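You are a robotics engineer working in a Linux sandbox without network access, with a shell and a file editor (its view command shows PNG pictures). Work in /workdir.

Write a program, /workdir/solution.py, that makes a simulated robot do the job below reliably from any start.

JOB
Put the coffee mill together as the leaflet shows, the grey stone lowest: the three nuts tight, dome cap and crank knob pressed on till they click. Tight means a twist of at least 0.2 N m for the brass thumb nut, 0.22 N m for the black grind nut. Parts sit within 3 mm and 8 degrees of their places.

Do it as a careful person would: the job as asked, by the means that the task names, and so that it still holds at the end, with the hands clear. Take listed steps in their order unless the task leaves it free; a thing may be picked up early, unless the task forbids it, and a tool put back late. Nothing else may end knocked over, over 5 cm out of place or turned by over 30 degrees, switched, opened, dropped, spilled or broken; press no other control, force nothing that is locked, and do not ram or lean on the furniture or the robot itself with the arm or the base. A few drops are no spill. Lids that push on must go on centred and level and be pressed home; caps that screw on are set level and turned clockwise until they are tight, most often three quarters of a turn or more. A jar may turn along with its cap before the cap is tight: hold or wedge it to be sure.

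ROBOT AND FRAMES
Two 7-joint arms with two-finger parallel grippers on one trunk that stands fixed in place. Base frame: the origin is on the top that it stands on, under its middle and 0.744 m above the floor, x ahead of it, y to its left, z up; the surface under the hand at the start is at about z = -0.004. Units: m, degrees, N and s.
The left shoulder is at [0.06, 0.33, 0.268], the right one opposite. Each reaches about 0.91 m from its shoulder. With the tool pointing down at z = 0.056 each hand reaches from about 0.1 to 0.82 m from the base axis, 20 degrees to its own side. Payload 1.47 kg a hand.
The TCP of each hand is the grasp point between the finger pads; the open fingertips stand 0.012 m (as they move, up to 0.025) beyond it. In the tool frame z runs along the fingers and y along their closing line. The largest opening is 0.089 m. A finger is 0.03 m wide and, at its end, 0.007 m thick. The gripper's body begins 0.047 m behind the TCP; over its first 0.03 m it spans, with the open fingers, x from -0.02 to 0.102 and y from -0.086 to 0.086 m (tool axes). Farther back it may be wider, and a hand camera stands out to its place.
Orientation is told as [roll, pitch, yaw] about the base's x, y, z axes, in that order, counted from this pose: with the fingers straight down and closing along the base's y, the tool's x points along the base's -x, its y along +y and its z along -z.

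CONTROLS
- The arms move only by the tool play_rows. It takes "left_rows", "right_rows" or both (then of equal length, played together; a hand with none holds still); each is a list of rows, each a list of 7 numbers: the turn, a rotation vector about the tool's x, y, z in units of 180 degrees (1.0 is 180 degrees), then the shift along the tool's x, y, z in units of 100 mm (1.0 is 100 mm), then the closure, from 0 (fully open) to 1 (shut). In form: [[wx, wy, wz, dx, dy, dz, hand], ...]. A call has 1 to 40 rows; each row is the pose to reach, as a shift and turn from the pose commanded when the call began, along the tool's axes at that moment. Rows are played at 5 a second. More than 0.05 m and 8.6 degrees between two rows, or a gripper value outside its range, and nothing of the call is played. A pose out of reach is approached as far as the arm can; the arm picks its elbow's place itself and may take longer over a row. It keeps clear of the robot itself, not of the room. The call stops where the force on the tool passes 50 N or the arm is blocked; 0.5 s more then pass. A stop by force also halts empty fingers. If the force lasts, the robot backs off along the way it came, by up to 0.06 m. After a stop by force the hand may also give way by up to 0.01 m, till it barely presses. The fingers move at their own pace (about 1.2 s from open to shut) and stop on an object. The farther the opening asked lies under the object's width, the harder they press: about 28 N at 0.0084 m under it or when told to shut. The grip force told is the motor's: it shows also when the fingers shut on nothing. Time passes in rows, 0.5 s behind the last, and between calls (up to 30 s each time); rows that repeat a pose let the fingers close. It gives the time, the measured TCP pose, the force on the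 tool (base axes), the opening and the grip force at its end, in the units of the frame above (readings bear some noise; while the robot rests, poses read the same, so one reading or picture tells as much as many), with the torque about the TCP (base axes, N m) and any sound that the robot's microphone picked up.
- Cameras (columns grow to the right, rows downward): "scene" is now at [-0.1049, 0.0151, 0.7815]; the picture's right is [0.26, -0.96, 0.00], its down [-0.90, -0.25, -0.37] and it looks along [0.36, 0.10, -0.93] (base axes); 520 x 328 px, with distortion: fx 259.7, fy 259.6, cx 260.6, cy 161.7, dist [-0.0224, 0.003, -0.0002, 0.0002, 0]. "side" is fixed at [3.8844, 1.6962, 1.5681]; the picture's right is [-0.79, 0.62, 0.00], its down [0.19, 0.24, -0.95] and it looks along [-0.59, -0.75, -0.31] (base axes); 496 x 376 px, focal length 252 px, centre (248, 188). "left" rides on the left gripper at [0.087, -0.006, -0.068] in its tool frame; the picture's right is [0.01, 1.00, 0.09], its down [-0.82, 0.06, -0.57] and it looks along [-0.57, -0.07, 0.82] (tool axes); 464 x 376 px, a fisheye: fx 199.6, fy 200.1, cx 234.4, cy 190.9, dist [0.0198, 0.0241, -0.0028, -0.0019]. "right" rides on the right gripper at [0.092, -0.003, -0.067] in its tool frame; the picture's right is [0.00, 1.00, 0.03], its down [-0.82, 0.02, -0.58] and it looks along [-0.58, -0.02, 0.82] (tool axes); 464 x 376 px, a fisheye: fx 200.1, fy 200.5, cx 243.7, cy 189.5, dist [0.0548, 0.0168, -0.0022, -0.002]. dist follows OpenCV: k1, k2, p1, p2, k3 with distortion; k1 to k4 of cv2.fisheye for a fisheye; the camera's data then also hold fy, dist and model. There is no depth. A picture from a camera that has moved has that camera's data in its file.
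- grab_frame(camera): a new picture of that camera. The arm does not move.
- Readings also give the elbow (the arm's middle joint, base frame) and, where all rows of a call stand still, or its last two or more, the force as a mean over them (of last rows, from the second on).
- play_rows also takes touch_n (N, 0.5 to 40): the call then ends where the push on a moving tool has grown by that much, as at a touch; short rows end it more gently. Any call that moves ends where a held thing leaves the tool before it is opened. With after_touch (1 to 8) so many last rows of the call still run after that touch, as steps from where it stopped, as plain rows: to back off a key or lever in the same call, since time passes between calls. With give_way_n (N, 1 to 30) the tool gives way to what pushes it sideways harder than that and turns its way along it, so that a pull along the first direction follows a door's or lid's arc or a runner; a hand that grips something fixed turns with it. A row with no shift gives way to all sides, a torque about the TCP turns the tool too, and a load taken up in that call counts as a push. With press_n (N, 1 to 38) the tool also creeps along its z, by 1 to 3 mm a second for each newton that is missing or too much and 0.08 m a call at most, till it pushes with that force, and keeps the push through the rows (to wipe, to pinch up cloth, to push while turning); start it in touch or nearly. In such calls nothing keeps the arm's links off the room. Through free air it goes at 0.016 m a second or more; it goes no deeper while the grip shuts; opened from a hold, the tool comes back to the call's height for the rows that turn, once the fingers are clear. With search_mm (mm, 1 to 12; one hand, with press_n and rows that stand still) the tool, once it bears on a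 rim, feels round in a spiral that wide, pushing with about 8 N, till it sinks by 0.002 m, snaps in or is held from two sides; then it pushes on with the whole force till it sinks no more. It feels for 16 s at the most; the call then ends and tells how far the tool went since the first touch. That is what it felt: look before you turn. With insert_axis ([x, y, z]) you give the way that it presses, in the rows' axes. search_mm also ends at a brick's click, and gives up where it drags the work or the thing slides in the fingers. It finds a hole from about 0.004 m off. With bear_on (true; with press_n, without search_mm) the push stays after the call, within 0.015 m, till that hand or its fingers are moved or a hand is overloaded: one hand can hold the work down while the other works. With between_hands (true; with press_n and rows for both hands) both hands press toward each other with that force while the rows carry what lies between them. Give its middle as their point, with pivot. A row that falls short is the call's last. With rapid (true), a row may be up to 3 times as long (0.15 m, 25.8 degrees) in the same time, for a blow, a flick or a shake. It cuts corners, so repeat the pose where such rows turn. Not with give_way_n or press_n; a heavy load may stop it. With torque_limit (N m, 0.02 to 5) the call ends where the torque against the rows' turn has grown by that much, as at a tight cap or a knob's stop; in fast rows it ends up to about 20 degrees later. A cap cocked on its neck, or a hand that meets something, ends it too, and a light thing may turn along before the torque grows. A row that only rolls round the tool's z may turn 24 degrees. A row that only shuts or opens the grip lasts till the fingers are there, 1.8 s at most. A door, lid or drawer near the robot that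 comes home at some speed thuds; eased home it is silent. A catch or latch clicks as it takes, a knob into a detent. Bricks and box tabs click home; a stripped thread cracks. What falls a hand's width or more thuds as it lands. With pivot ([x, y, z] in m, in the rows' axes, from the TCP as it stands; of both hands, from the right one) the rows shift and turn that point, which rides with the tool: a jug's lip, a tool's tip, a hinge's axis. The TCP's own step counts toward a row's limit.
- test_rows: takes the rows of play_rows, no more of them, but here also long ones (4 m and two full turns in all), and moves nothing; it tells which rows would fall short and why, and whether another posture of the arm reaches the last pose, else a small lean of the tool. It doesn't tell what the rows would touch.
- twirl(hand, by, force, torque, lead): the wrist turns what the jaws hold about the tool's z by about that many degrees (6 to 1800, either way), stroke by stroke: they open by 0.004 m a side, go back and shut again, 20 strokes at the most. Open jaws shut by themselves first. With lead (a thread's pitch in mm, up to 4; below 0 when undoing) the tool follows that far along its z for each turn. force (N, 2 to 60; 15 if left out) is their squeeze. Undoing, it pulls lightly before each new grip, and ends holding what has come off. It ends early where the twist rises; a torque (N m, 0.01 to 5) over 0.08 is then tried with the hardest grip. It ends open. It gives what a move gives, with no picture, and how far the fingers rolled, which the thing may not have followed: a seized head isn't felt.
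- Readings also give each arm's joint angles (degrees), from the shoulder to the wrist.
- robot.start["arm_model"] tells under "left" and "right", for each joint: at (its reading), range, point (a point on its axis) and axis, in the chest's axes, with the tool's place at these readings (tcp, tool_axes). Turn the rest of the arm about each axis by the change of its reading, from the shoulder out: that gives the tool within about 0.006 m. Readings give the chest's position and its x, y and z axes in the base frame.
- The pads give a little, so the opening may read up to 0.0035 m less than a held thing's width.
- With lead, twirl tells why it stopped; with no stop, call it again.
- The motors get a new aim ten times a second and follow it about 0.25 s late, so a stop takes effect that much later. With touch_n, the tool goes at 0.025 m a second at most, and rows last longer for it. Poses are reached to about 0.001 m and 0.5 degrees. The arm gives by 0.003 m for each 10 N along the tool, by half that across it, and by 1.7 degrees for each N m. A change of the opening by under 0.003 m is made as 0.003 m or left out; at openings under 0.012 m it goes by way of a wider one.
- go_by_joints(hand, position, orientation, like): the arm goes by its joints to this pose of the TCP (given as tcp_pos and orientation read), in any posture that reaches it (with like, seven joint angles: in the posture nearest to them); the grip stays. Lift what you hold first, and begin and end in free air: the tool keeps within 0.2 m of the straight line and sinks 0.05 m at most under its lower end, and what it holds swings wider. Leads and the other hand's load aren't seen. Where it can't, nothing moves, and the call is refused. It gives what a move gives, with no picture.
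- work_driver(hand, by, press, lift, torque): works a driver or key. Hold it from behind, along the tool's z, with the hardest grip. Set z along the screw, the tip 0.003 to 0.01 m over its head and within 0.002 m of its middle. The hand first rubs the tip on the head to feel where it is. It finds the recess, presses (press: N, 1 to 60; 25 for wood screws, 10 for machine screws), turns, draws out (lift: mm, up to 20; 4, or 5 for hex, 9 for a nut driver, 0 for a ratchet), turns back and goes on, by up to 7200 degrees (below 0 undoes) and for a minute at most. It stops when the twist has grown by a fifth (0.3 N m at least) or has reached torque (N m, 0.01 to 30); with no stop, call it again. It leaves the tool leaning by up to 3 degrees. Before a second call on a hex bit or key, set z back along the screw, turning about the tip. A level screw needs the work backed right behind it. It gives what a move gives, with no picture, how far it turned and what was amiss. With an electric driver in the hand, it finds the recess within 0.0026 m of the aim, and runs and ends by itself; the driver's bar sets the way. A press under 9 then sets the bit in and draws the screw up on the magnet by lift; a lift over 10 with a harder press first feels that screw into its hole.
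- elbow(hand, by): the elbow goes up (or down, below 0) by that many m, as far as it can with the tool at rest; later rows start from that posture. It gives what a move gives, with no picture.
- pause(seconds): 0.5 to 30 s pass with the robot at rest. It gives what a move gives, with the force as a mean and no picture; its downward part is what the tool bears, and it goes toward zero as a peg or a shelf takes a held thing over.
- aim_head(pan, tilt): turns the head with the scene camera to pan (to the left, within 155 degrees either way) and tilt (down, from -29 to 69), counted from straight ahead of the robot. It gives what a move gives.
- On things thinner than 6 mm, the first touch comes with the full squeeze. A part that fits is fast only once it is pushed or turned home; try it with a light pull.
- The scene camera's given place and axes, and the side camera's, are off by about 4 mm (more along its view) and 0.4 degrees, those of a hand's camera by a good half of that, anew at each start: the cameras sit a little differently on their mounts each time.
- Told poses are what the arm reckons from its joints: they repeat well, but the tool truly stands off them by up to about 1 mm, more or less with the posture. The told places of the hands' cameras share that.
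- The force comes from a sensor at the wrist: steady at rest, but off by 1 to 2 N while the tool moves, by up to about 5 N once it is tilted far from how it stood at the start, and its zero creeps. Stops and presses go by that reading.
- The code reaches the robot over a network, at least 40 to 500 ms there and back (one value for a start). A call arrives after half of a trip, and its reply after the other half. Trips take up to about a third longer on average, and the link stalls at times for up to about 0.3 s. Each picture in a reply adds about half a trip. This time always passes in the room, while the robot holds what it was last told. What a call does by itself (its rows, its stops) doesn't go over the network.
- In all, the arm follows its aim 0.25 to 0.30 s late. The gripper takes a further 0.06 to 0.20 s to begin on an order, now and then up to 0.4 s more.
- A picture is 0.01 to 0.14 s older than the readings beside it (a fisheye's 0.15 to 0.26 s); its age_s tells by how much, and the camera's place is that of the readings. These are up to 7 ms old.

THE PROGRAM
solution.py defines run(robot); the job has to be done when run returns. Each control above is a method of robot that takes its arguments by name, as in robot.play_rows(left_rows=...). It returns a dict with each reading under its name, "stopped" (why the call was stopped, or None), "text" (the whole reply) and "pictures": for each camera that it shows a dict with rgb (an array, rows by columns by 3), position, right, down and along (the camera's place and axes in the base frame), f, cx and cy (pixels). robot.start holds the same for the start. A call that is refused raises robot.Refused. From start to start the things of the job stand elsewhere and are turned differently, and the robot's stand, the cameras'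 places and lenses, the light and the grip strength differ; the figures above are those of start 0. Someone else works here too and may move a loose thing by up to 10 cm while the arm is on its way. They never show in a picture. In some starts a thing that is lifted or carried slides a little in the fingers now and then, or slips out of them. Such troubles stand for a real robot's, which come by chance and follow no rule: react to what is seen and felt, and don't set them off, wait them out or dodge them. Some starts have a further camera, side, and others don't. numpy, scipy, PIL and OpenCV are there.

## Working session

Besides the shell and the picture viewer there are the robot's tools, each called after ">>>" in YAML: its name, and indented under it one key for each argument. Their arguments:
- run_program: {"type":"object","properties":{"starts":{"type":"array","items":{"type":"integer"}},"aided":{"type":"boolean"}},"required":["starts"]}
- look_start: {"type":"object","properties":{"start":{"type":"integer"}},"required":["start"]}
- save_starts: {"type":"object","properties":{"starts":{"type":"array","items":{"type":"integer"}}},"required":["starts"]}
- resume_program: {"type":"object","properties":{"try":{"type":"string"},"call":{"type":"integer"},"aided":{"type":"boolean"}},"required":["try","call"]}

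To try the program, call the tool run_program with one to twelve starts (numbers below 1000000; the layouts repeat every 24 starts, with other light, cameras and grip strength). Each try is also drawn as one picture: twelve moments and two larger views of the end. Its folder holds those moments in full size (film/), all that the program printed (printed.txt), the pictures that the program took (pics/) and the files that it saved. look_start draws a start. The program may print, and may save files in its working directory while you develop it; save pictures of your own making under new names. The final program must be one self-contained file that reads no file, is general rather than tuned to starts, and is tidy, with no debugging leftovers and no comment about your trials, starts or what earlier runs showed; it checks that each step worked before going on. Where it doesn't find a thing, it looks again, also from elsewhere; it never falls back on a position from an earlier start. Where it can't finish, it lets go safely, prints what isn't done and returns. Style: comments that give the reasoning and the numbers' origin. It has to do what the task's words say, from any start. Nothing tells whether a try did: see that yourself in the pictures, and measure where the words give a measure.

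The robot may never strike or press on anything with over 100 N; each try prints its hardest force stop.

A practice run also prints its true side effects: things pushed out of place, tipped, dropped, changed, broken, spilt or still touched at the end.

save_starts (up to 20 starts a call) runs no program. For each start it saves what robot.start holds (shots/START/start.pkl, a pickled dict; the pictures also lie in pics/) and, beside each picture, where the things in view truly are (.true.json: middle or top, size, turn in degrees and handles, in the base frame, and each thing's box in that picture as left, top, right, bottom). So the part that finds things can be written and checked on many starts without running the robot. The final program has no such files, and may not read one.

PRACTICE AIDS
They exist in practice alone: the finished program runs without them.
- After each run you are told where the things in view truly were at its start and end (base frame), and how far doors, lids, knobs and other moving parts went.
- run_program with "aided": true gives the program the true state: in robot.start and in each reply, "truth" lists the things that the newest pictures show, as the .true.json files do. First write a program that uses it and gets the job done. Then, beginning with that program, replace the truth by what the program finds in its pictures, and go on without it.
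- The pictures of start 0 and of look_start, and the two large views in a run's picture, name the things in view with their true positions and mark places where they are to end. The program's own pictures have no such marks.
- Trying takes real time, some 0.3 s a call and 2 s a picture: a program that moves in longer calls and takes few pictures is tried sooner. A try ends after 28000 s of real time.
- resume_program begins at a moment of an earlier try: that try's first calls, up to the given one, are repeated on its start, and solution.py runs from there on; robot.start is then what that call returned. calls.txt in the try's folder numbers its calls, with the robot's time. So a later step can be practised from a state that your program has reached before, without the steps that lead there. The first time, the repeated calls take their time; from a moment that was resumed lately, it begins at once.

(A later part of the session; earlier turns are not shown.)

View /workdir/v/g0.png

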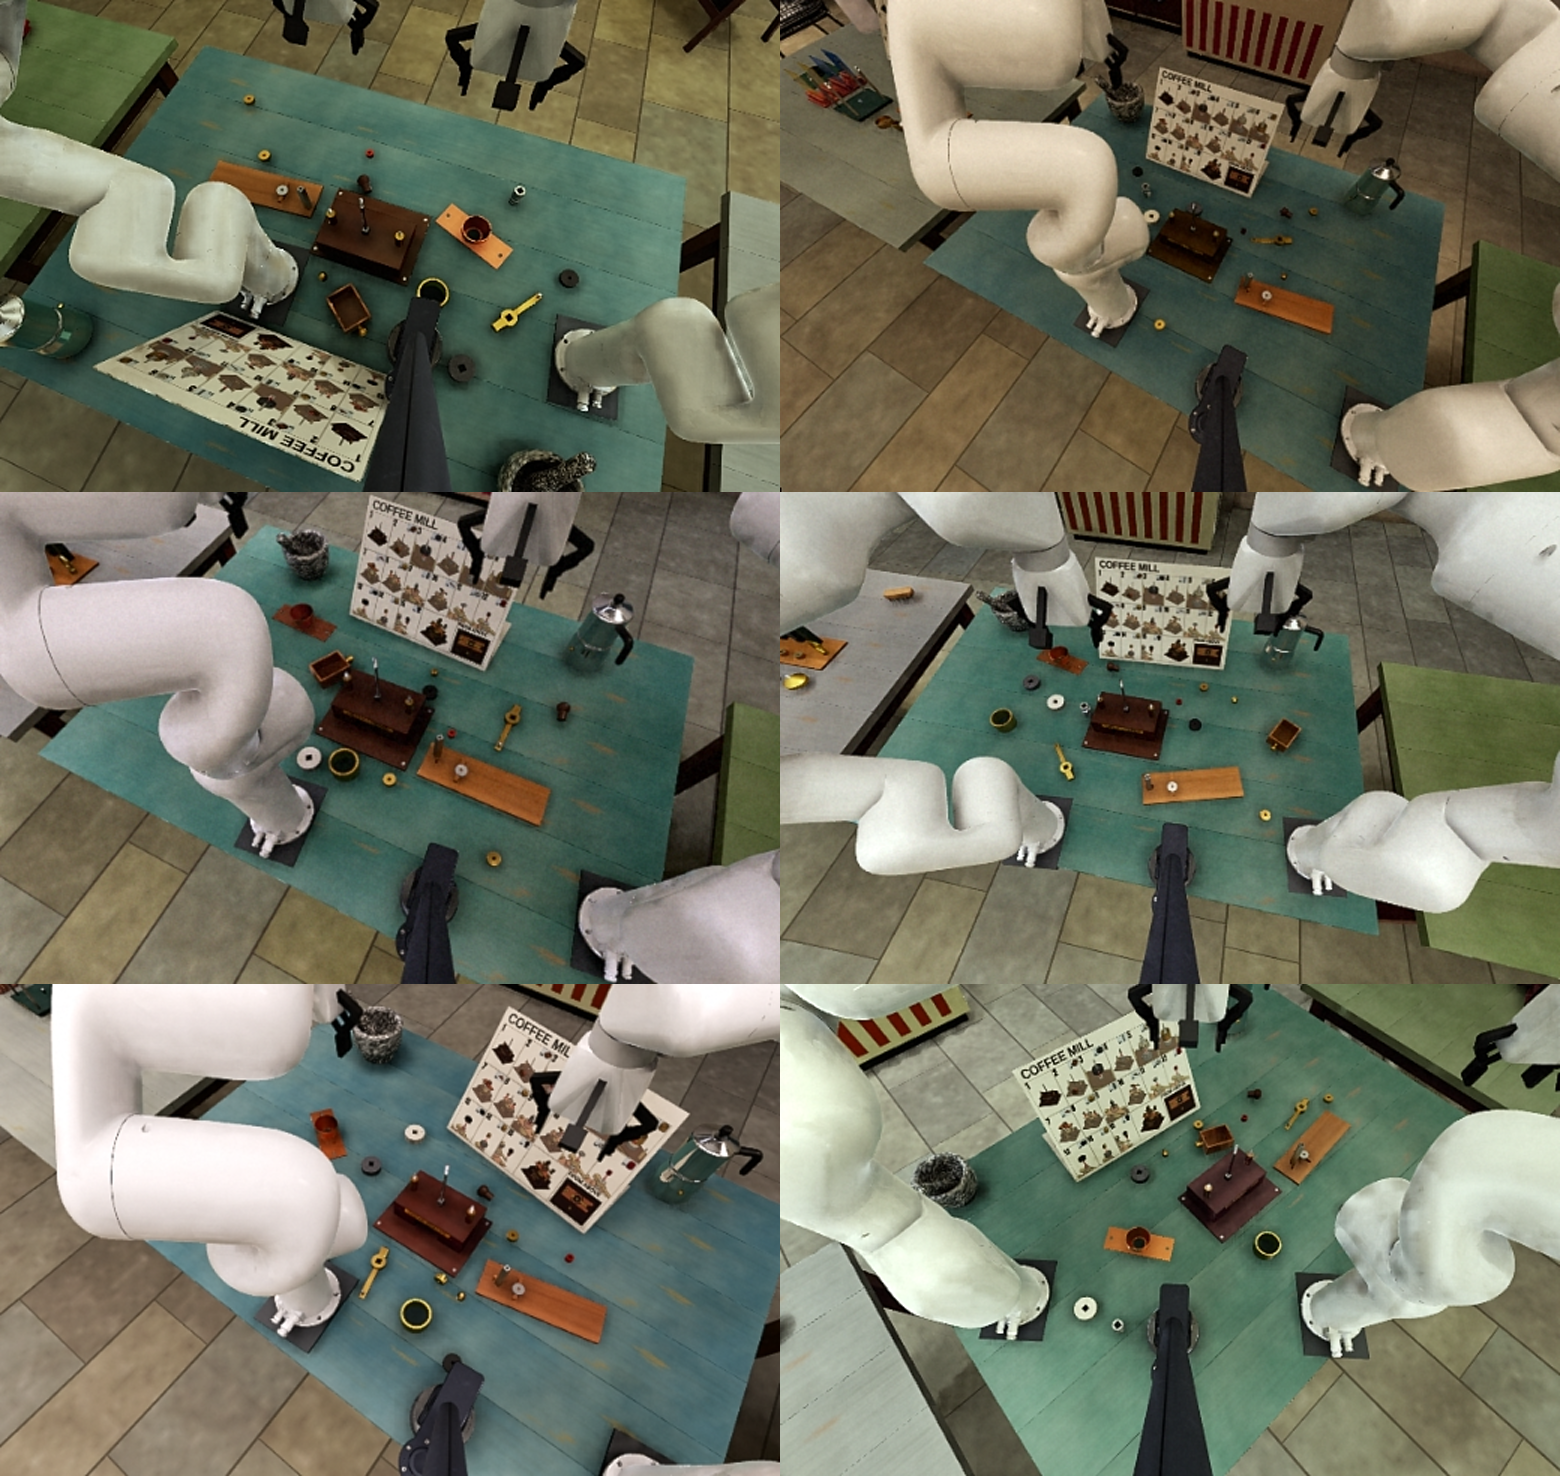

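View /workdir/v/g1.png

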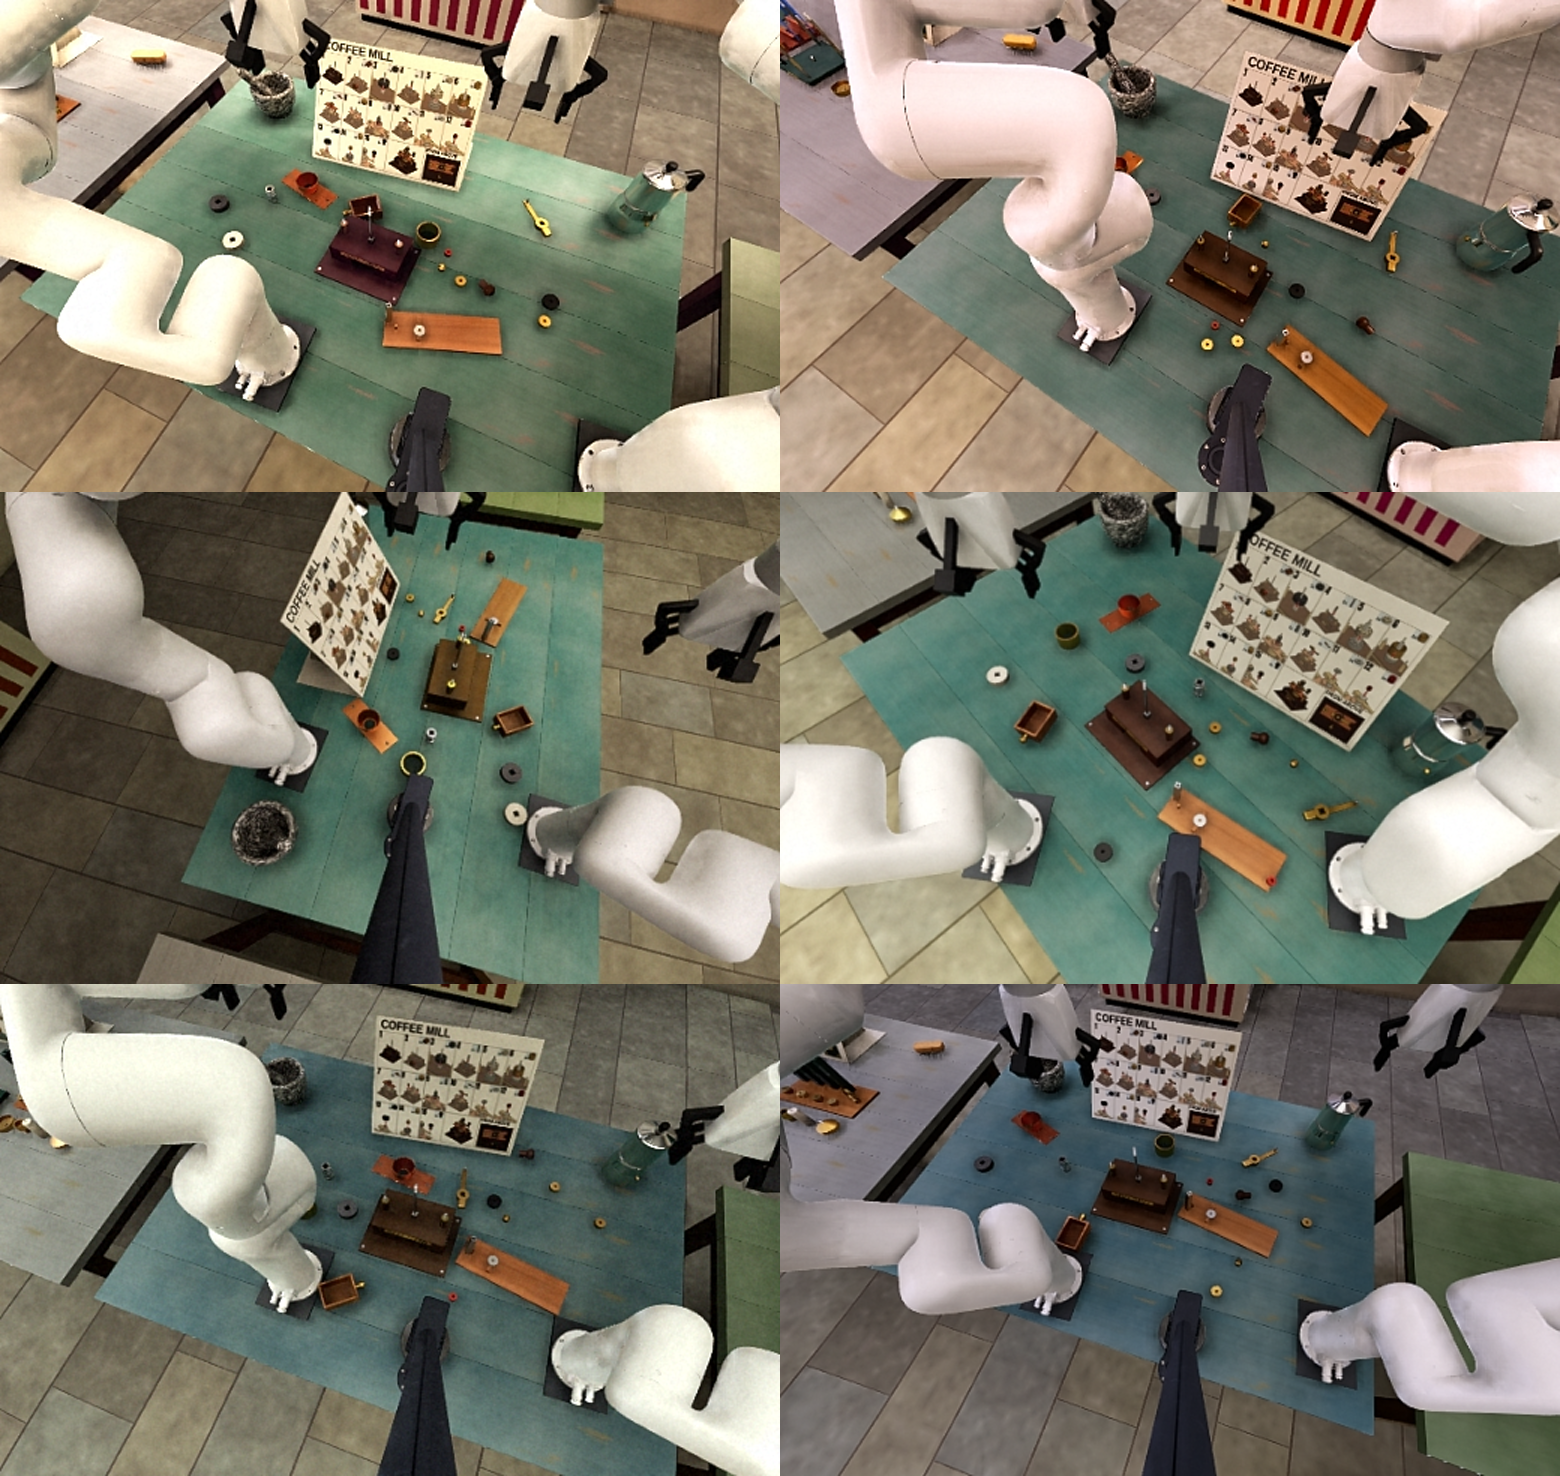

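View /workdir/v/g2.png

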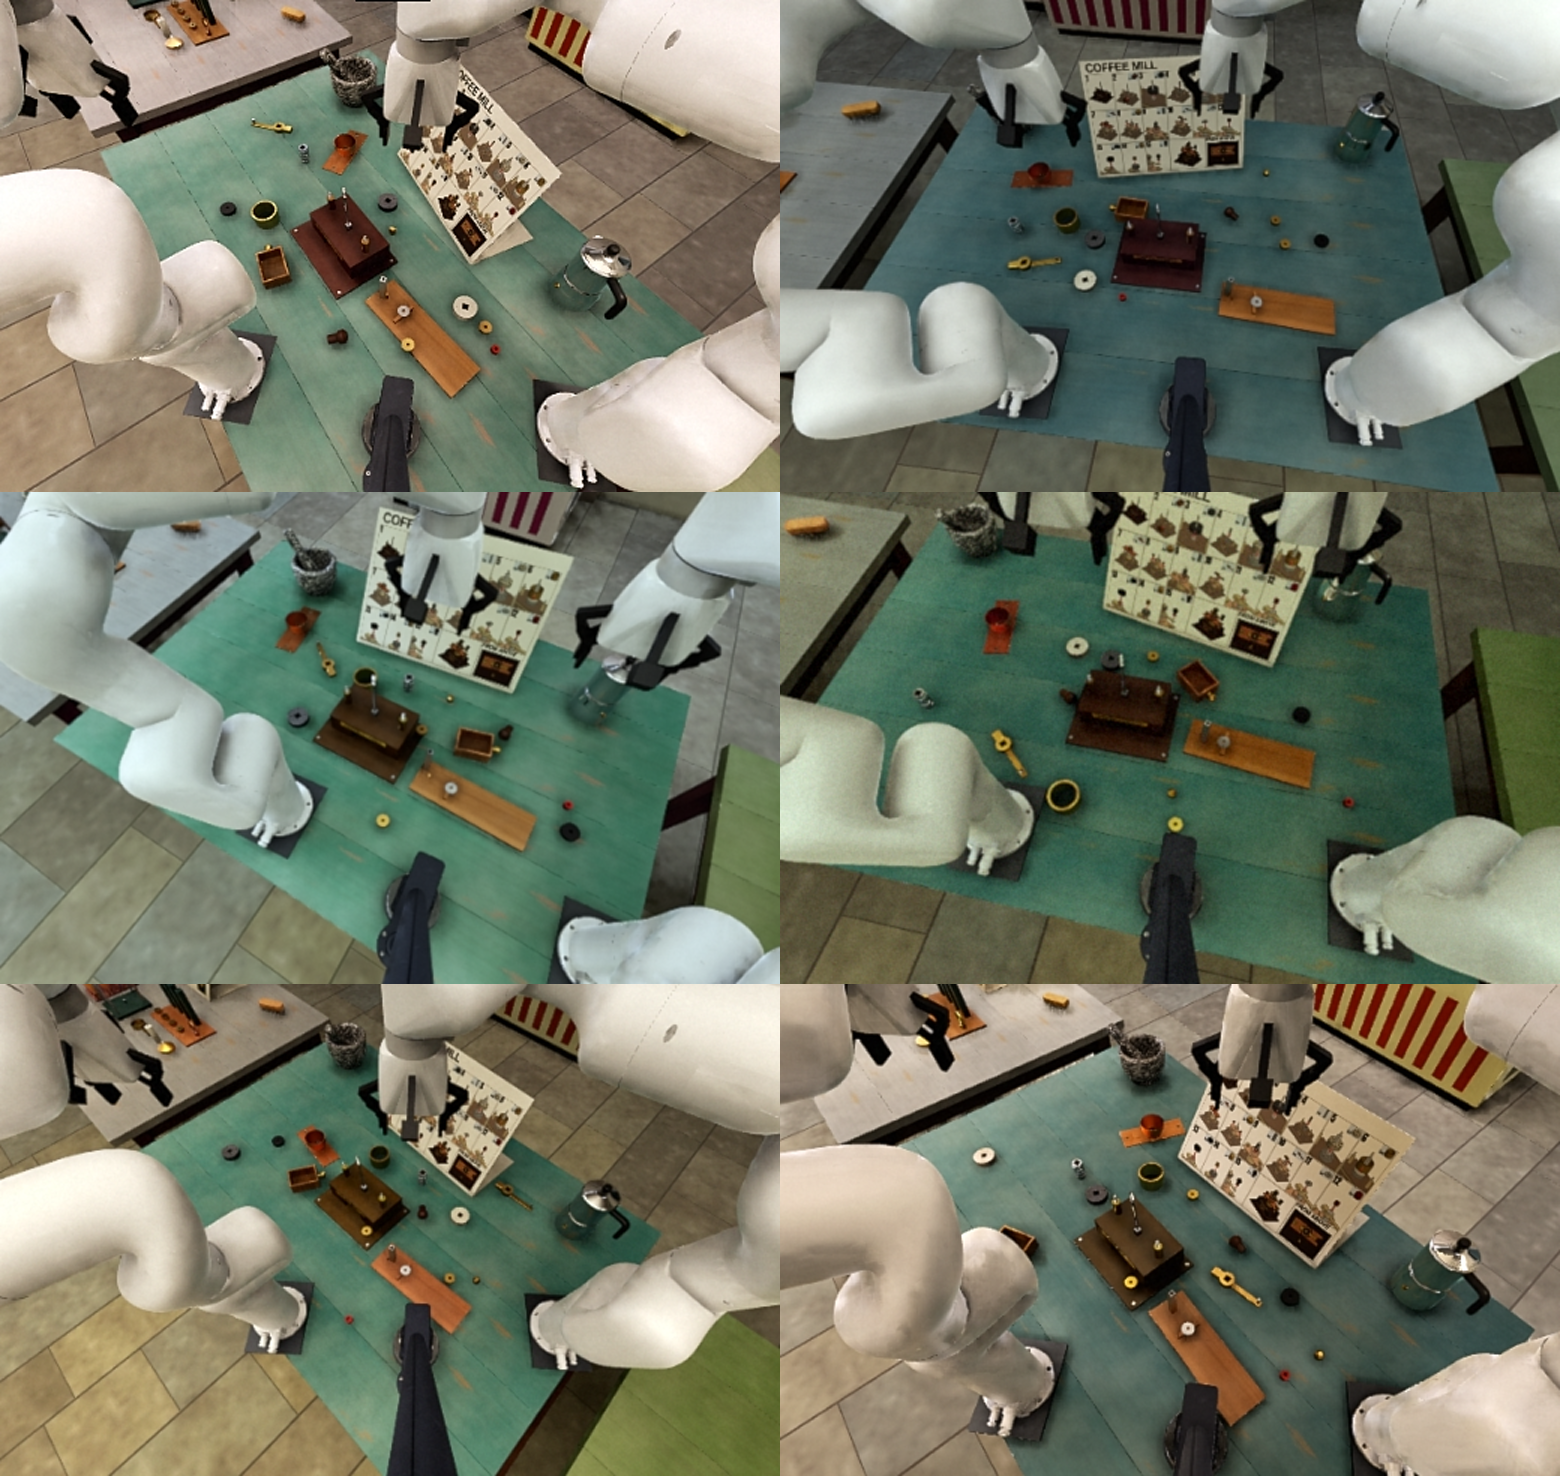

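View /workdir/v/g3.png

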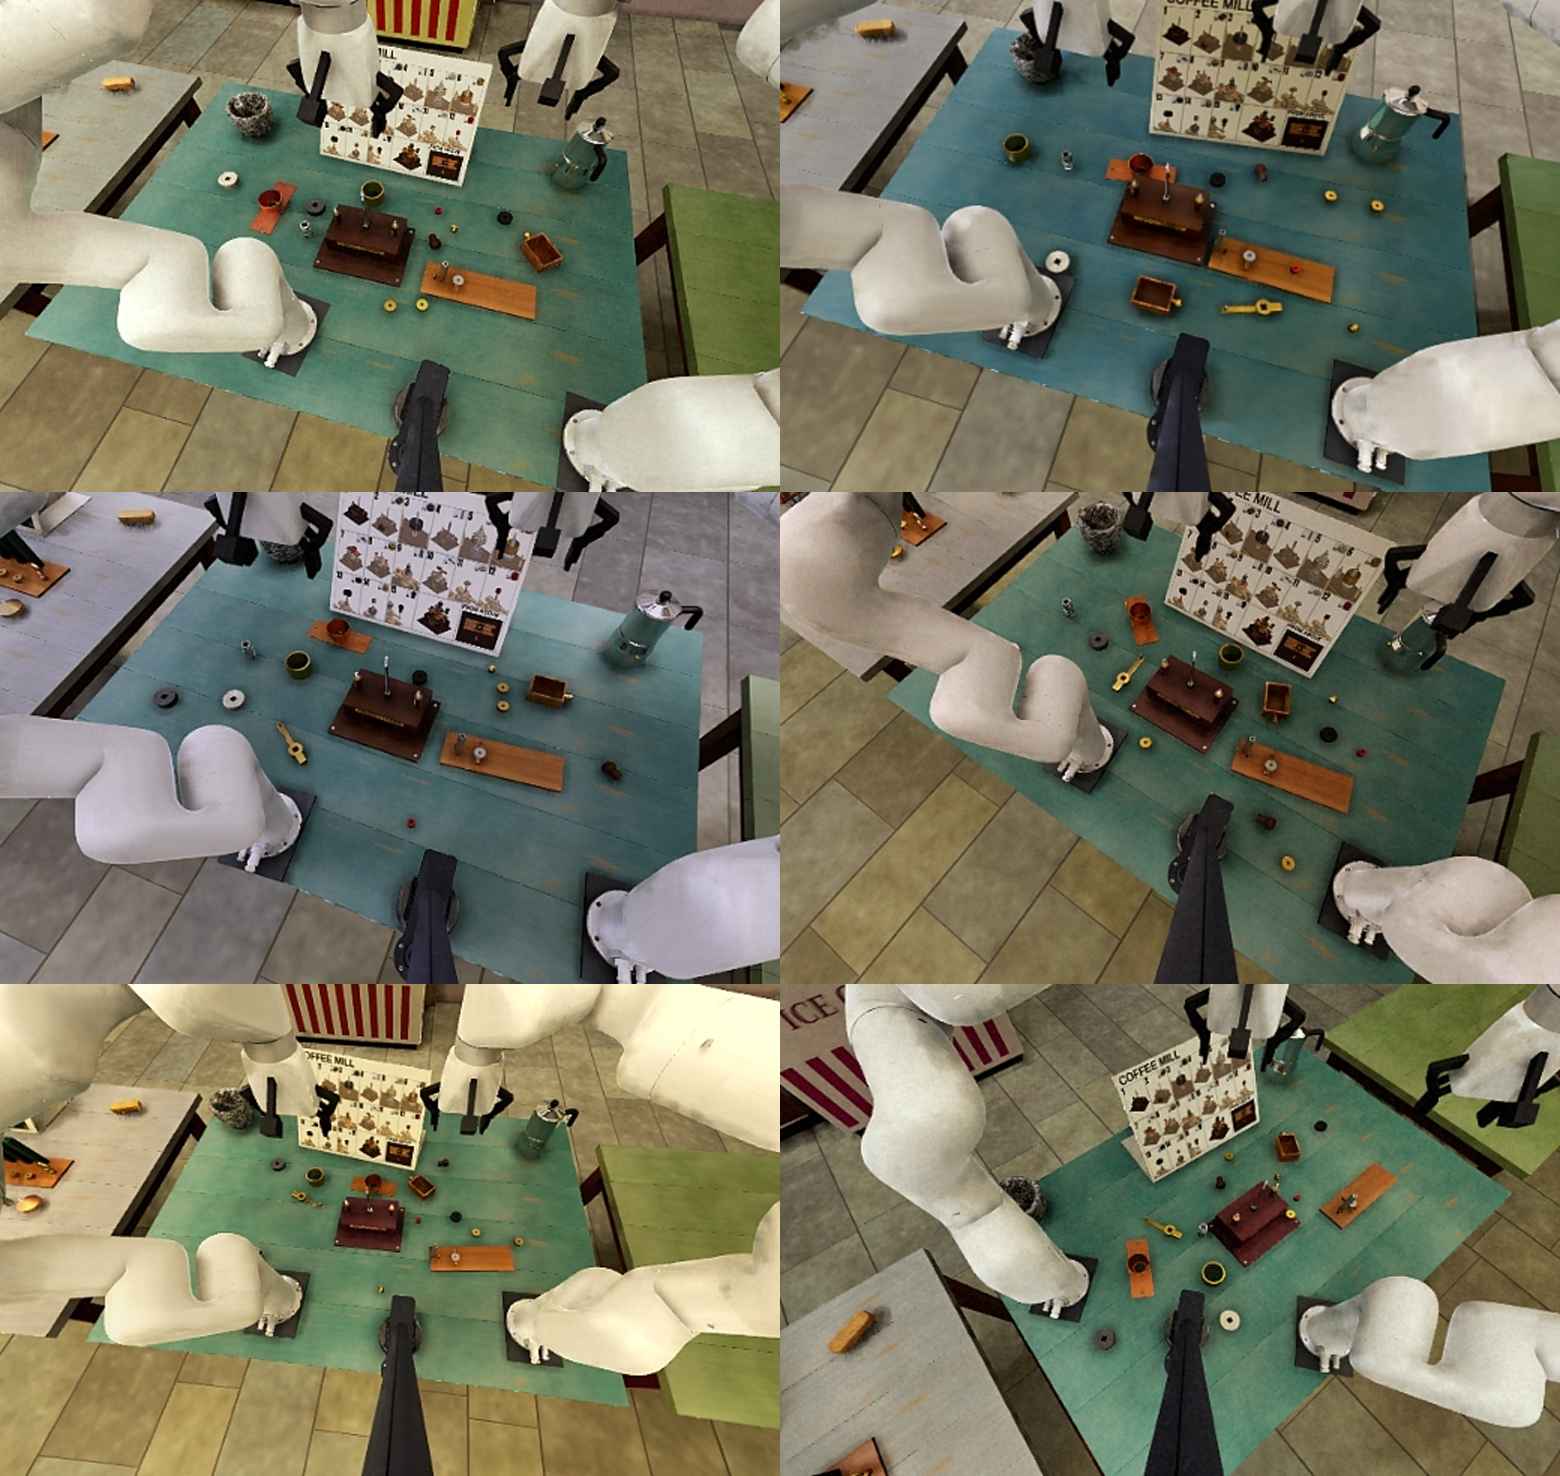

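```bash
cd /workdir; cat > tab.py <<'E'
import json,glob,collections,pickle
D=collections.defaultdict(list)
for i in range(24):
    T={}
    for f in glob.glob(f'shots/{i}/pics/*.true.json'):
        for t in json.load(open(f))['things']:
            T[(t['name'],tuple(t.get('centre',t.get('top',[]))))]=t
    for (n,c),t in T.items(): D[n].append((i,t))
for n,L in D.items():
    print(n,len(L), set(k for i,t in L for k in t))
    print('   sizes',collections.Counter(tuple(t['size']) for i,t in L))
    print('   ',' '.join(f"{i}:({t['centre'][0]:.2f},{t['centre'][1]:.2f})"+(f"T{t['tilt']}" if t['tilt'] else '')+(f"z{t['foot_top_z'][0]}" if t['foot_top_z'][0]!=-0.004 else '') for i,t in L))
E
python3 tab.py
```

```text
grounds drawer 24 {'yaw', 'box', 'size', 'foot_top_z', 'tilt', 'centre', 'name'}
   sizes Counter({(0.059, 0.102, 0.035): 5, (0.056, 0.096, 0.033): 3, (0.052, 0.089, 0.031): 2, (0.058, 0.1, 0.034): 2, (0.056, 0.095, 0.033): 1, (0.061, 0.104, 0.036): 1, (0.057, 0.098, 0.034): 1, (0.055, 0.095, 0.033): 1, (0.054, 0.093, 0.032): 1, (0.053, 0.092, 0.031): 1, (0.054, 0.092, 0.032): 1, (0.058, 0.099, 0.034): 1, (0.06, 0.103, 0.035): 1, (0.059, 0.1, 0.035): 1, (0.057, 0.097, 0.033): 1, (0.056, 0.097, 0.033): 1})
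    0:(0.03,0.14) 1:(0.22,0.55) 2:(0.43,0.37)z-0.003 3:(0.36,-0.27)z0.0 4:(0.25,0.60)z-0.008 5:(0.47,-0.08)z-0.002 6:(0.45,0.28)z-0.009 7:(0.42,0.17)z-0.009 8:(0.30,-0.18)z-0.006 9:(0.29,0.34)z-0.003 10:(0.06,0.21)z-0.006 11:(0.19,0.33)z-0.003 12:(0.30,0.32)z-0.001 13:(0.45,0.18) 14:(0.38,-0.01)z-0.002 15:(0.42,0.01)z-0.005 16:(0.45,0.34)z-0.005 17:(0.34,0.45)z-0.008 18:(0.44,-0.15)z0.0 19:(0.15,0.09) 20:(0.51,-0.16)z-0.007 21:(0.37,-0.02)z-0.008 22:(0.46,-0.02)z-0.005 23:(0.61,-0.20)z-0.005
grey bed stone 24 {'yaw', 'box', 'size', 'foot_top_z', 'tilt', 'centre', 'name'}
   sizes Counter({(0.048, 0.048, 0.016): 7, (0.051, 0.051, 0.017): 5, (0.046, 0.046, 0.015): 3, (0.05, 0.05, 0.017): 3, (0.052, 0.052, 0.017): 2, (0.049, 0.049, 0.016): 2, (0.045, 0.045, 0.015): 2})
    0:(-0.01,-0.10) 1:(0.44,0.27) 2:(0.28,0.39)z-0.003 3:(0.49,0.47)z0.0 4:(0.39,0.40)z-0.008 5:(0.37,0.10)z-0.002 6:(0.36,0.62)z-0.009 7:(0.37,0.40)z-0.009 8:(0.17,-0.21)z-0.006 9:(0.48,0.16)z-0.003 10:(0.26,0.28)z-0.006 11:(0.34,0.68)z-0.003 12:(0.53,0.09)z-0.001 13:(0.36,0.25) 14:(0.27,0.42)z-0.002 15:(0.45,0.21)z-0.005 16:(0.54,0.59)z-0.005 17:(0.50,0.30)z-0.008 18:(0.37,0.42)z0.0 19:(0.14,0.53) 20:(0.27,0.68)z-0.007 21:(0.33,0.47)z-0.008 22:(0.50,0.46)z-0.005 23:(-0.06,0.19)z-0.005
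white runner stone 24 {'yaw', 'box', 'size', 'foot_top_z', 'tilt', 'centre', 'name'}
   sizes Counter({(0.048, 0.048, 0.016): 7, (0.051, 0.051, 0.017): 5, (0.046, 0.046, 0.015): 3, (0.05, 0.05, 0.017): 3, (0.052, 0.052, 0.017): 2, (0.049, 0.049, 0.016): 2, (0.045, 0.045, 0.015): 2})
    0:(0.15,0.46) 1:(0.35,0.38) 2:(0.19,0.33)z-0.003 3:(0.42,0.38)z0.0 4:(0.53,0.36)z-0.008 5:(0.04,0.18)z-0.002 6:(0.27,0.53)z-0.009 7:(0.17,0.63)z-0.009 8:(0.08,-0.24)z-0.006 9:(0.40,0.46)z-0.003 10:(0.31,0.51)z-0.006 11:(0.18,0.57)z-0.003 12:(0.27,-0.12)z-0.001 13:(0.25,0.25) 14:(0.18,0.52)z-0.002 15:(0.47,0.29)z-0.005 16:(0.35,-0.11)z-0.005 17:(0.58,0.60)z-0.008 18:(0.37,0.69)z0.0 19:(0.16,0.31) 20:(0.30,0.53)z-0.007 21:(0.19,0.66)z-0.008 22:(0.13,0.49)z-0.005 23:(0.04,-0.10)z-0.005
square drive sleeve 24 {'yaw', 'box', 'size', 'foot_top_z', 'tilt', 'centre', 'name'}
   sizes Counter({(0.013, 0.013, 0.082): 5, (0.012, 0.012, 0.077): 4, (0.012, 0.012, 0.078): 3, (0.011, 0.011, 0.072): 2, (0.012, 0.012, 0.08): 2, (0.013, 0.013, 0.081): 2, (0.013, 0.013, 0.084): 1, (0.012, 0.012, 0.079): 1, (0.012, 0.012, 0.075): 1, (0.011, 0.011, 0.074): 1, (0.012, 0.012, 0.074): 1, (0.013, 0.013, 0.083): 1})
    0:(0.23,0.30)z0.005 1:(0.26,0.03)z0.004 2:(0.28,0.07)z0.005 3:(0.18,0.07)z0.008 4:(0.28,0.02)z0.0 5:(0.42,-0.28)z0.006 6:(0.21,0.13)z-0.001 7:(0.17,-0.02)z-0.002 8:(0.55,-0.06)z0.002 9:(0.17,0.02)z0.005 10:(0.23,-0.04)z0.002 11:(0.33,0.05)z0.005 12:(0.27,0.06)z0.008 13:(0.24,-0.07)z0.004 14:(0.28,0.08)z0.006 15:(0.29,-0.02)z0.003 16:(0.21,0.07)z0.003 17:(0.23,0.07)z0.001 18:(0.28,0.04)z0.008 19:(0.29,0.00)z0.004 20:(0.31,0.01)z0.001 21:(0.23,-0.00)z0.0 22:(0.22,-0.07)z0.002 23:(0.41,-0.37)z0.003
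stone casing 24 {'yaw', 'box', 'size', 'foot_top_z', 'tilt', 'centre', 'name'}
   sizes Counter({(0.06, 0.06, 0.038): 5, (0.057, 0.057, 0.036): 5, (0.055, 0.055, 0.035): 2, (0.059, 0.059, 0.037): 2, (0.062, 0.062, 0.039): 1, (0.058, 0.058, 0.037): 1, (0.056, 0.056, 0.036): 1, (0.054, 0.054, 0.034): 1, (0.053, 0.053, 0.033): 1, (0.061, 0.061, 0.038): 1, (0.061, 0.061, 0.039): 1, (0.059, 0.059, 0.038): 1, (0.058, 0.058, 0.036): 1, (0.053, 0.053, 0.034): 1})
    0:(0.11,-0.01) 1:(0.25,0.36) 2:(0.20,0.25)z-0.003 3:(0.34,0.51)z0.0 4:(0.13,0.13)z-0.008 5:(0.19,-0.20)z-0.002 6:(0.43,0.11)z-0.009 7:(0.08,0.44)z-0.009 8:(0.12,0.03)z-0.006 9:(0.53,0.33)z-0.003 10:(0.23,0.38)z-0.006 11:(0.52,0.16)z-0.003 12:(0.43,0.38)z-0.001 13:(0.41,0.33) 14:(0.44,0.31)z-0.002 15:(0.12,0.22)z-0.005 16:(0.54,0.13)z-0.005 17:(0.57,0.17)z-0.008 18:(0.46,0.29)z0.0 19:(0.40,0.52) 20:(0.43,0.42)z-0.007 21:(0.45,0.13)z-0.008 22:(0.45,0.32)z-0.005 23:(0.15,-0.04)z-0.005
copper hopper 24 {'yaw', 'box', 'size', 'foot_top_z', 'tilt', 'centre', 'name'}
   sizes Counter({(0.169, 0.06, 0.038): 4, (0.159, 0.057, 0.036): 3, (0.154, 0.055, 0.035): 2, (0.173, 0.062, 0.039): 1, (0.164, 0.058, 0.037): 1, (0.158, 0.056, 0.036): 1, (0.153, 0.054, 0.034): 1, (0.149, 0.053, 0.033): 1, (0.166, 0.059, 0.037): 1, (0.165, 0.059, 0.037): 1, (0.17, 0.061, 0.038): 1, (0.172, 0.061, 0.039): 1, (0.16, 0.057, 0.036): 1, (0.167, 0.06, 0.038): 1, (0.167, 0.059, 0.038): 1, (0.162, 0.058, 0.036): 1, (0.149, 0.053, 0.034): 1, (0.161, 0.057, 0.036): 1})
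    0:(0.27,-0.07) 1:(0.42,0.65) 2:(0.56,0.51)z-0.003 3:(0.59,0.41)z0.0 4:(0.42,0.55)z-0.008 5:(0.19,0.09)z-0.002 6:(0.48,0.44)z-0.009 7:(0.40,0.52)z-0.009 8:(0.19,0.17)z-0.006 9:(0.64,0.20)z-0.003 10:(0.41,0.17)z-0.006 11:(0.52,0.59)z-0.003 12:(0.70,0.24)z-0.001 13:(0.55,0.43) 14:(0.54,0.58)z-0.002 15:(0.51,0.49)z-0.005 16:(0.59,0.34)z-0.005 17:(0.73,0.20)z-0.008 18:(0.34,0.53)z0.0 19:(0.44,0.22) 20:(0.55,0.36)z-0.007 21:(0.46,0.41)z-0.008 22:(0.45,0.13)z-0.005 23:(0.14,0.15)z-0.005
feed worm 24 {'yaw', 'box', 'size', 'foot_top_z', 'tilt', 'centre', 'name'}
   sizes Counter({(0.021, 0.021, 0.048): 7, (0.022, 0.022, 0.051): 5, (0.02, 0.02, 0.046): 3, (0.022, 0.022, 0.05): 3, (0.023, 0.023, 0.052): 2, (0.022, 0.022, 0.049): 2, (0.02, 0.02, 0.045): 2})
    0:(0.38,-0.14) 1:(0.42,0.44) 2:(0.20,0.55)z-0.003 3:(0.39,0.28)z0.0 4:(0.23,0.36)z-0.008 5:(0.00,0.11)z-0.002 6:(0.42,0.51)z-0.009 7:(0.15,0.54)z-0.009 8:(0.20,0.01)z-0.006 9:(0.42,0.01)z-0.003 10:(0.34,0.36)z-0.006 11:(0.38,0.43)z-0.003 12:(0.64,0.34)z-0.001 13:(0.38,0.44) 14:(0.47,0.21)z-0.002 15:(0.28,0.57)z-0.005 16:(0.46,0.00)z-0.005 17:(0.56,0.35)z-0.008 18:(0.29,0.40)z0.0 19:(0.40,0.39) 20:(0.43,0.55)z-0.007 21:(0.38,0.59)z-0.008 22:(0.18,0.42)z-0.005 23:(0.27,0.00)z-0.005
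mill crank 24 {'yaw', 'box', 'size', 'foot_top_z', 'tilt', 'centre', 'name'}
   sizes Counter({(0.126, 0.032, 0.022): 5, (0.119, 0.03, 0.021): 3, (0.118, 0.03, 0.021): 2, (0.111, 0.028, 0.02): 2, (0.123, 0.031, 0.022): 2, (0.12, 0.03, 0.021): 2, (0.129, 0.032, 0.023): 1, (0.122, 0.031, 0.022): 1, (0.115, 0.029, 0.02): 1, (0.113, 0.029, 0.02): 1, (0.114, 0.029, 0.02): 1, (0.128, 0.032, 0.023): 1, (0.125, 0.031, 0.022): 1, (0.124, 0.031, 0.022): 1})
    0:(0.12,-0.18) 1:(0.44,0.02) 2:(0.41,-0.07)z-0.003 3:(0.24,0.31)z0.0 4:(0.17,0.25)z-0.008 5:(0.58,-0.31)z-0.002 6:(0.57,-0.13)z-0.009 7:(0.49,-0.17)z-0.009 8:(0.62,0.08)z-0.006 9:(0.18,-0.28)z-0.003 10:(0.41,0.01)z-0.006 11:(0.55,-0.13)z-0.003 12:(0.76,0.47)z-0.001 13:(0.29,0.38) 14:(0.47,0.45)z-0.002 15:(0.20,0.36)z-0.005 16:(0.43,-0.26)z-0.005 17:(0.30,-0.05)z-0.008 18:(0.13,0.44)z0.0 19:(0.19,-0.10) 20:(0.24,0.36)z-0.007 21:(0.29,0.35)z-0.008 22:(0.37,0.33)z-0.005 23:(0.26,0.11)z-0.005
thrust washer 24 {'yaw', 'box', 'size', 'foot_top_z', 'tilt', 'centre', 'name'}
   sizes Counter({(0.025, 0.025, 0.003): 10, (0.024, 0.024, 0.003): 7, (0.023, 0.023, 0.003): 3, (0.026, 0.026, 0.003): 2, (0.022, 0.022, 0.003): 2})
    0:(0.26,0.37)z0.013 1:(0.26,-0.03)z0.012 2:(0.26,0.01)z0.014 3:(0.19,0.01)z0.016 4:(0.28,-0.02)z0.008 5:(0.44,-0.31)z0.014 6:(0.20,0.06)z0.007 7:(0.17,-0.08)z0.006 8:(0.61,-0.07)z0.011 9:(0.13,-0.03)z0.013 10:(0.23,-0.10)z0.01 11:(0.32,-0.02)z0.014 12:(0.23,0.01)z0.016 13:(0.22,-0.14)z0.012 14:(0.25,0.01)z0.015 15:(0.29,-0.06)z0.011 16:(0.18,0.04)z0.012 17:(0.20,0.04)z0.009 18:(0.29,0.01)z0.017 19:(0.29,-0.07)z0.012 20:(0.32,-0.03)z0.009 21:(0.22,-0.07)z0.008 22:(0.22,-0.14)z0.01 23:(0.43,-0.40)z0.011
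red spacer 24 {'yaw', 'box', 'size', 'foot_top_z', 'tilt', 'centre', 'name'}
   sizes Counter({(0.017, 0.017, 0.013): 9, (0.016, 0.016, 0.012): 9, (0.015, 0.015, 0.011): 3, (0.015, 0.015, 0.012): 2, (0.017, 0.017, 0.012): 1})
    0:(0.41,0.21) 1:(0.43,0.10) 2:(0.35,0.05)z-0.003 3:(0.46,0.02)z0.0 4:(0.41,-0.08)z-0.008 5:(0.56,-0.17)z-0.002 6:(0.41,0.05)z-0.009 7:(0.14,0.11)z-0.009 8:(0.57,0.01)z-0.006 9:(0.03,-0.16)z0.005 10:(0.12,-0.03)z-0.006 11:(0.43,0.00)z-0.003 12:(0.18,-0.19)z-0.001 13:(0.22,0.16) 14:(0.33,-0.23)z-0.002 15:(0.21,-0.30)z-0.005 16:(0.05,0.16)z-0.005 17:(0.14,-0.15)z-0.008 18:(0.48,0.11)z0.0 19:(0.29,-0.16)z0.004 20:(0.14,0.07)z-0.007 21:(0.35,-0.24)z-0.008 22:(0.33,-0.03)z-0.005 23:(0.43,-0.25)z-0.005
brass thumb nut 48 {'yaw', 'box', 'size', 'foot_top_z', 'tilt', 'centre', 'name'}
   sizes Counter({(0.026, 0.026, 0.016): 14, (0.025, 0.025, 0.015): 14, (0.027, 0.027, 0.016): 6, (0.024, 0.024, 0.014): 6, (0.026, 0.026, 0.015): 4, (0.023, 0.023, 0.014): 4})
    0:(0.48,0.56) 0:(0.34,0.45) 1:(0.59,-0.06) 1:(0.07,0.19) 2:(0.10,-0.10)z-0.003 2:(0.20,0.14)z-0.003 3:(0.52,-0.05)z0.0 3:(0.14,-0.22)z0.0 4:(0.39,0.04)z-0.008 4:(0.23,0.12)T90z-0.013 5:(0.53,-0.04)z-0.002 5:(0.63,-0.40)z-0.002 6:(0.31,-0.18)z-0.009 6:(0.34,0.01)z-0.009 7:(0.10,0.11)z-0.009 7:(0.13,0.06)z-0.009 8:(0.52,-0.01)z-0.006 8:(0.63,0.19)z-0.006 9:(0.33,-0.04)z-0.003 9:(0.25,-0.01)z-0.003 10:(0.40,-0.34)z-0.006 10:(0.47,-0.22)z-0.006 11:(0.11,-0.06)z-0.003 11:(0.35,-0.28)z-0.003 12:(0.23,-0.17)z-0.001 12:(0.16,-0.01)z0.008 13:(0.38,-0.21) 13:(0.45,-0.20) 14:(0.12,0.12)z-0.002 14:(0.36,0.13)z0.006 15:(0.48,0.12)z-0.005 15:(0.11,0.01)z-0.005 16:(0.28,0.14)z0.003 16:(0.17,-0.08)z-0.005 17:(0.53,0.07)z-0.008 17:(0.28,0.17)z0.001 18:(0.18,0.13)z0.0 18:(0.21,0.07)z0.0 19:(0.50,-0.31) 19:(0.50,-0.21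) 20:(0.50,-0.05)z-0.007 20:(0.45,-0.06)z-0.007 21:(0.04,-0.17)z-0.008 21:(0.14,0.21)z-0.008 22:(0.31,-0.20)z-0.005 22:(0.29,-0.32)z-0.005 23:(0.36,-0.23)z0.003 23:(0.54,-0.04)z-0.005
black grind nut 24 {'yaw', 'box', 'size', 'foot_top_z', 'tilt', 'centre', 'name'}
   sizes Counter({(0.038, 0.038, 0.014): 7, (0.036, 0.036, 0.013): 7, (0.037, 0.037, 0.013): 3, (0.039, 0.039, 0.014): 2, (0.034, 0.034, 0.012): 2, (0.035, 0.035, 0.013): 1, (0.033, 0.033, 0.012): 1, (0.035, 0.035, 0.012): 1})
    0:(0.22,-0.28) 1:(0.49,0.52) 2:(0.44,0.13)z-0.003 3:(0.38,-0.03)z0.0 4:(0.09,0.03)z-0.008 5:(0.29,-0.40)z-0.002 6:(0.36,-0.18)z-0.009 7:(0.30,-0.01)z-0.009 8:(0.42,0.18)z-0.006 9:(0.04,0.15)z-0.003 10:(0.39,-0.08)z-0.006 11:(0.46,-0.19)z-0.003 12:(0.44,0.48)z-0.001 13:(0.40,-0.30) 14:(0.27,-0.25)z-0.002 15:(0.39,-0.21)z-0.005 16:(0.59,0.46)z-0.005 17:(0.30,-0.16)z-0.008 18:(0.51,-0.06)z0.0 19:(0.47,0.04) 20:(0.48,0.14)z-0.007 21:(0.36,-0.16)z-0.008 22:(0.36,-0.14)z-0.005 23:(0.71,-0.31)z-0.005
dome cap 24 {'yaw', 'box', 'size', 'foot_top_z', 'tilt', 'centre', 'name'}
   sizes Counter({(0.017, 0.017, 0.017): 10, (0.016, 0.016, 0.016): 9, (0.015, 0.015, 0.015): 5})
    0:(0.09,0.22) 1:(0.34,-0.05) 2:(0.50,0.13)z-0.003 3:(0.48,-0.15)z0.0 4:(0.21,0.07)z-0.008 5:(0.44,0.04)z-0.002 6:(0.36,0.06)z-0.009 7:(0.37,0.09)z-0.009 8:(0.58,0.14)z-0.006 9:(0.27,-0.21)z-0.003 10:(0.35,-0.12)z-0.006 11:(0.20,-0.11)z-0.003 12:(0.44,0.06)z-0.001 13:(0.61,-0.18) 14:(0.49,0.10)z-0.002 15:(0.17,0.03)z-0.005 16:(0.17,-0.15)z-0.005 17:(0.18,-0.22)z-0.008 18:(0.43,0.05)z0.0 19:(0.21,-0.29) 20:(0.55,-0.02)z-0.007 21:(0.46,-0.14)z-0.008 22:(0.11,0.06)z-0.005 23:(0.49,-0.19)z-0.005
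crank knob 24 {'yaw', 'box', 'size', 'foot_top_z', 'tilt', 'centre', 'name'}
   sizes Counter({(0.028, 0.028, 0.038): 7, (0.03, 0.03, 0.04): 5, (0.029, 0.029, 0.039): 3, (0.03, 0.03, 0.041): 2, (0.027, 0.027, 0.036): 2, (0.026, 0.026, 0.035): 2, (0.029, 0.029, 0.04): 2, (0.027, 0.027, 0.037): 1})
    0:(0.32,0.20)T78z-0.009 1:(0.55,0.01)T78z-0.009 2:(0.48,-0.18)T78z-0.009 3:(0.57,0.23)T78z-0.005 4:(0.46,0.14)T78z-0.013 5:(0.64,-0.20)T78z-0.007 6:(0.34,-0.05)T78z-0.013 7:(0.29,-0.17)T78z-0.014 8:(0.87,-0.01)T78z-0.011 9:(0.32,-0.13)T78z-0.007 10:(0.56,-0.13)T78z-0.011 11:(0.40,-0.10)T78z-0.008 12:(0.15,0.14)T78z-0.006 13:(0.46,-0.08)T78z-0.009 14:(0.44,-0.06)T78z-0.007 15:(0.34,0.28)T78z-0.01 16:(0.35,-0.00)T76z-0.016 17:(0.41,-0.05)T78z-0.013 18:(0.38,0.09)T78z-0.005 19:(0.52,-0.05)T78z-0.009 20:(0.35,-0.30)T78z-0.012 21:(0.10,-0.10)T78z-0.014 22:(0.56,-0.10)T78z-0.01 23:(0.44,-0.03)T78z-0.01
parts board 10 {'yaw', 'box', 'size', 'foot_top_z', 'tilt', 'centre', 'name'}
   sizes Counter({(0.265, 0.085, 0.028): 3, (0.27, 0.086, 0.028): 1, (0.256, 0.082, 0.027): 1, (0.25, 0.08, 0.026): 1, (0.261, 0.083, 0.027): 1, (0.249, 0.08, 0.026): 1, (0.233, 0.074, 0.024): 1, (0.252, 0.081, 0.026): 1})
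    0:(0.26,0.42) 2:(0.26,-0.04)z-0.003 3:(0.20,-0.04)z0.0 15:(0.29,-0.11)z-0.005 16:(0.15,-0.00)z-0.005 18:(0.29,-0.04)z0.0 20:(0.32,-0.08)z-0.007 21:(0.23,-0.12)z-0.008 22:(0.23,-0.18)z-0.005 23:(0.47,-0.43)z-0.005
coffee pot 3 {'yaw', 'handles', 'size', 'box', 'foot_top_z', 'tilt', 'centre', 'name'}
   sizes Counter({(0.144, 0.093, 0.188): 1, (0.147, 0.095, 0.185): 1, (0.144, 0.093, 0.19): 1})
    1:(0.67,-0.20) 11:(0.68,-0.34)z-0.003 14:(0.62,-0.25)z-0.002
leaflet 10 {'yaw', 'box', 'size', 'foot_top_z', 'tilt', 'centre', 'name'}
   sizes Counter({(0.408, 0.187, 0.258): 1, (0.39, 0.179, 0.246): 1, (0.404, 0.185, 0.255): 1, (0.42, 0.193, 0.265): 1, (0.422, 0.193, 0.267): 1, (0.416, 0.191, 0.263): 1, (0.395, 0.181, 0.25): 1, (0.403, 0.185, 0.254): 1, (0.44, 0.202, 0.278): 1, (0.43, 0.197, 0.272): 1})
    4:(0.63,0.08)z-0.008 5:(0.54,0.16)z-0.002 6:(0.68,0.28)z-0.009 7:(0.59,0.09)z-0.009 8:(0.47,0.32)z-0.006 9:(0.50,-0.19)z-0.003 12:(0.59,-0.10)z-0.001 13:(0.69,0.10) 17:(0.59,-0.11)z-0.008 19:(0.69,0.04)
pestle 1 {'yaw', 'handles', 'size', 'box', 'foot_top_z', 'tilt', 'centre', 'name'}
   sizes Counter({(0.141, 0.036, 0.036): 1})
    10:(0.56,0.60)T60z0.011
```

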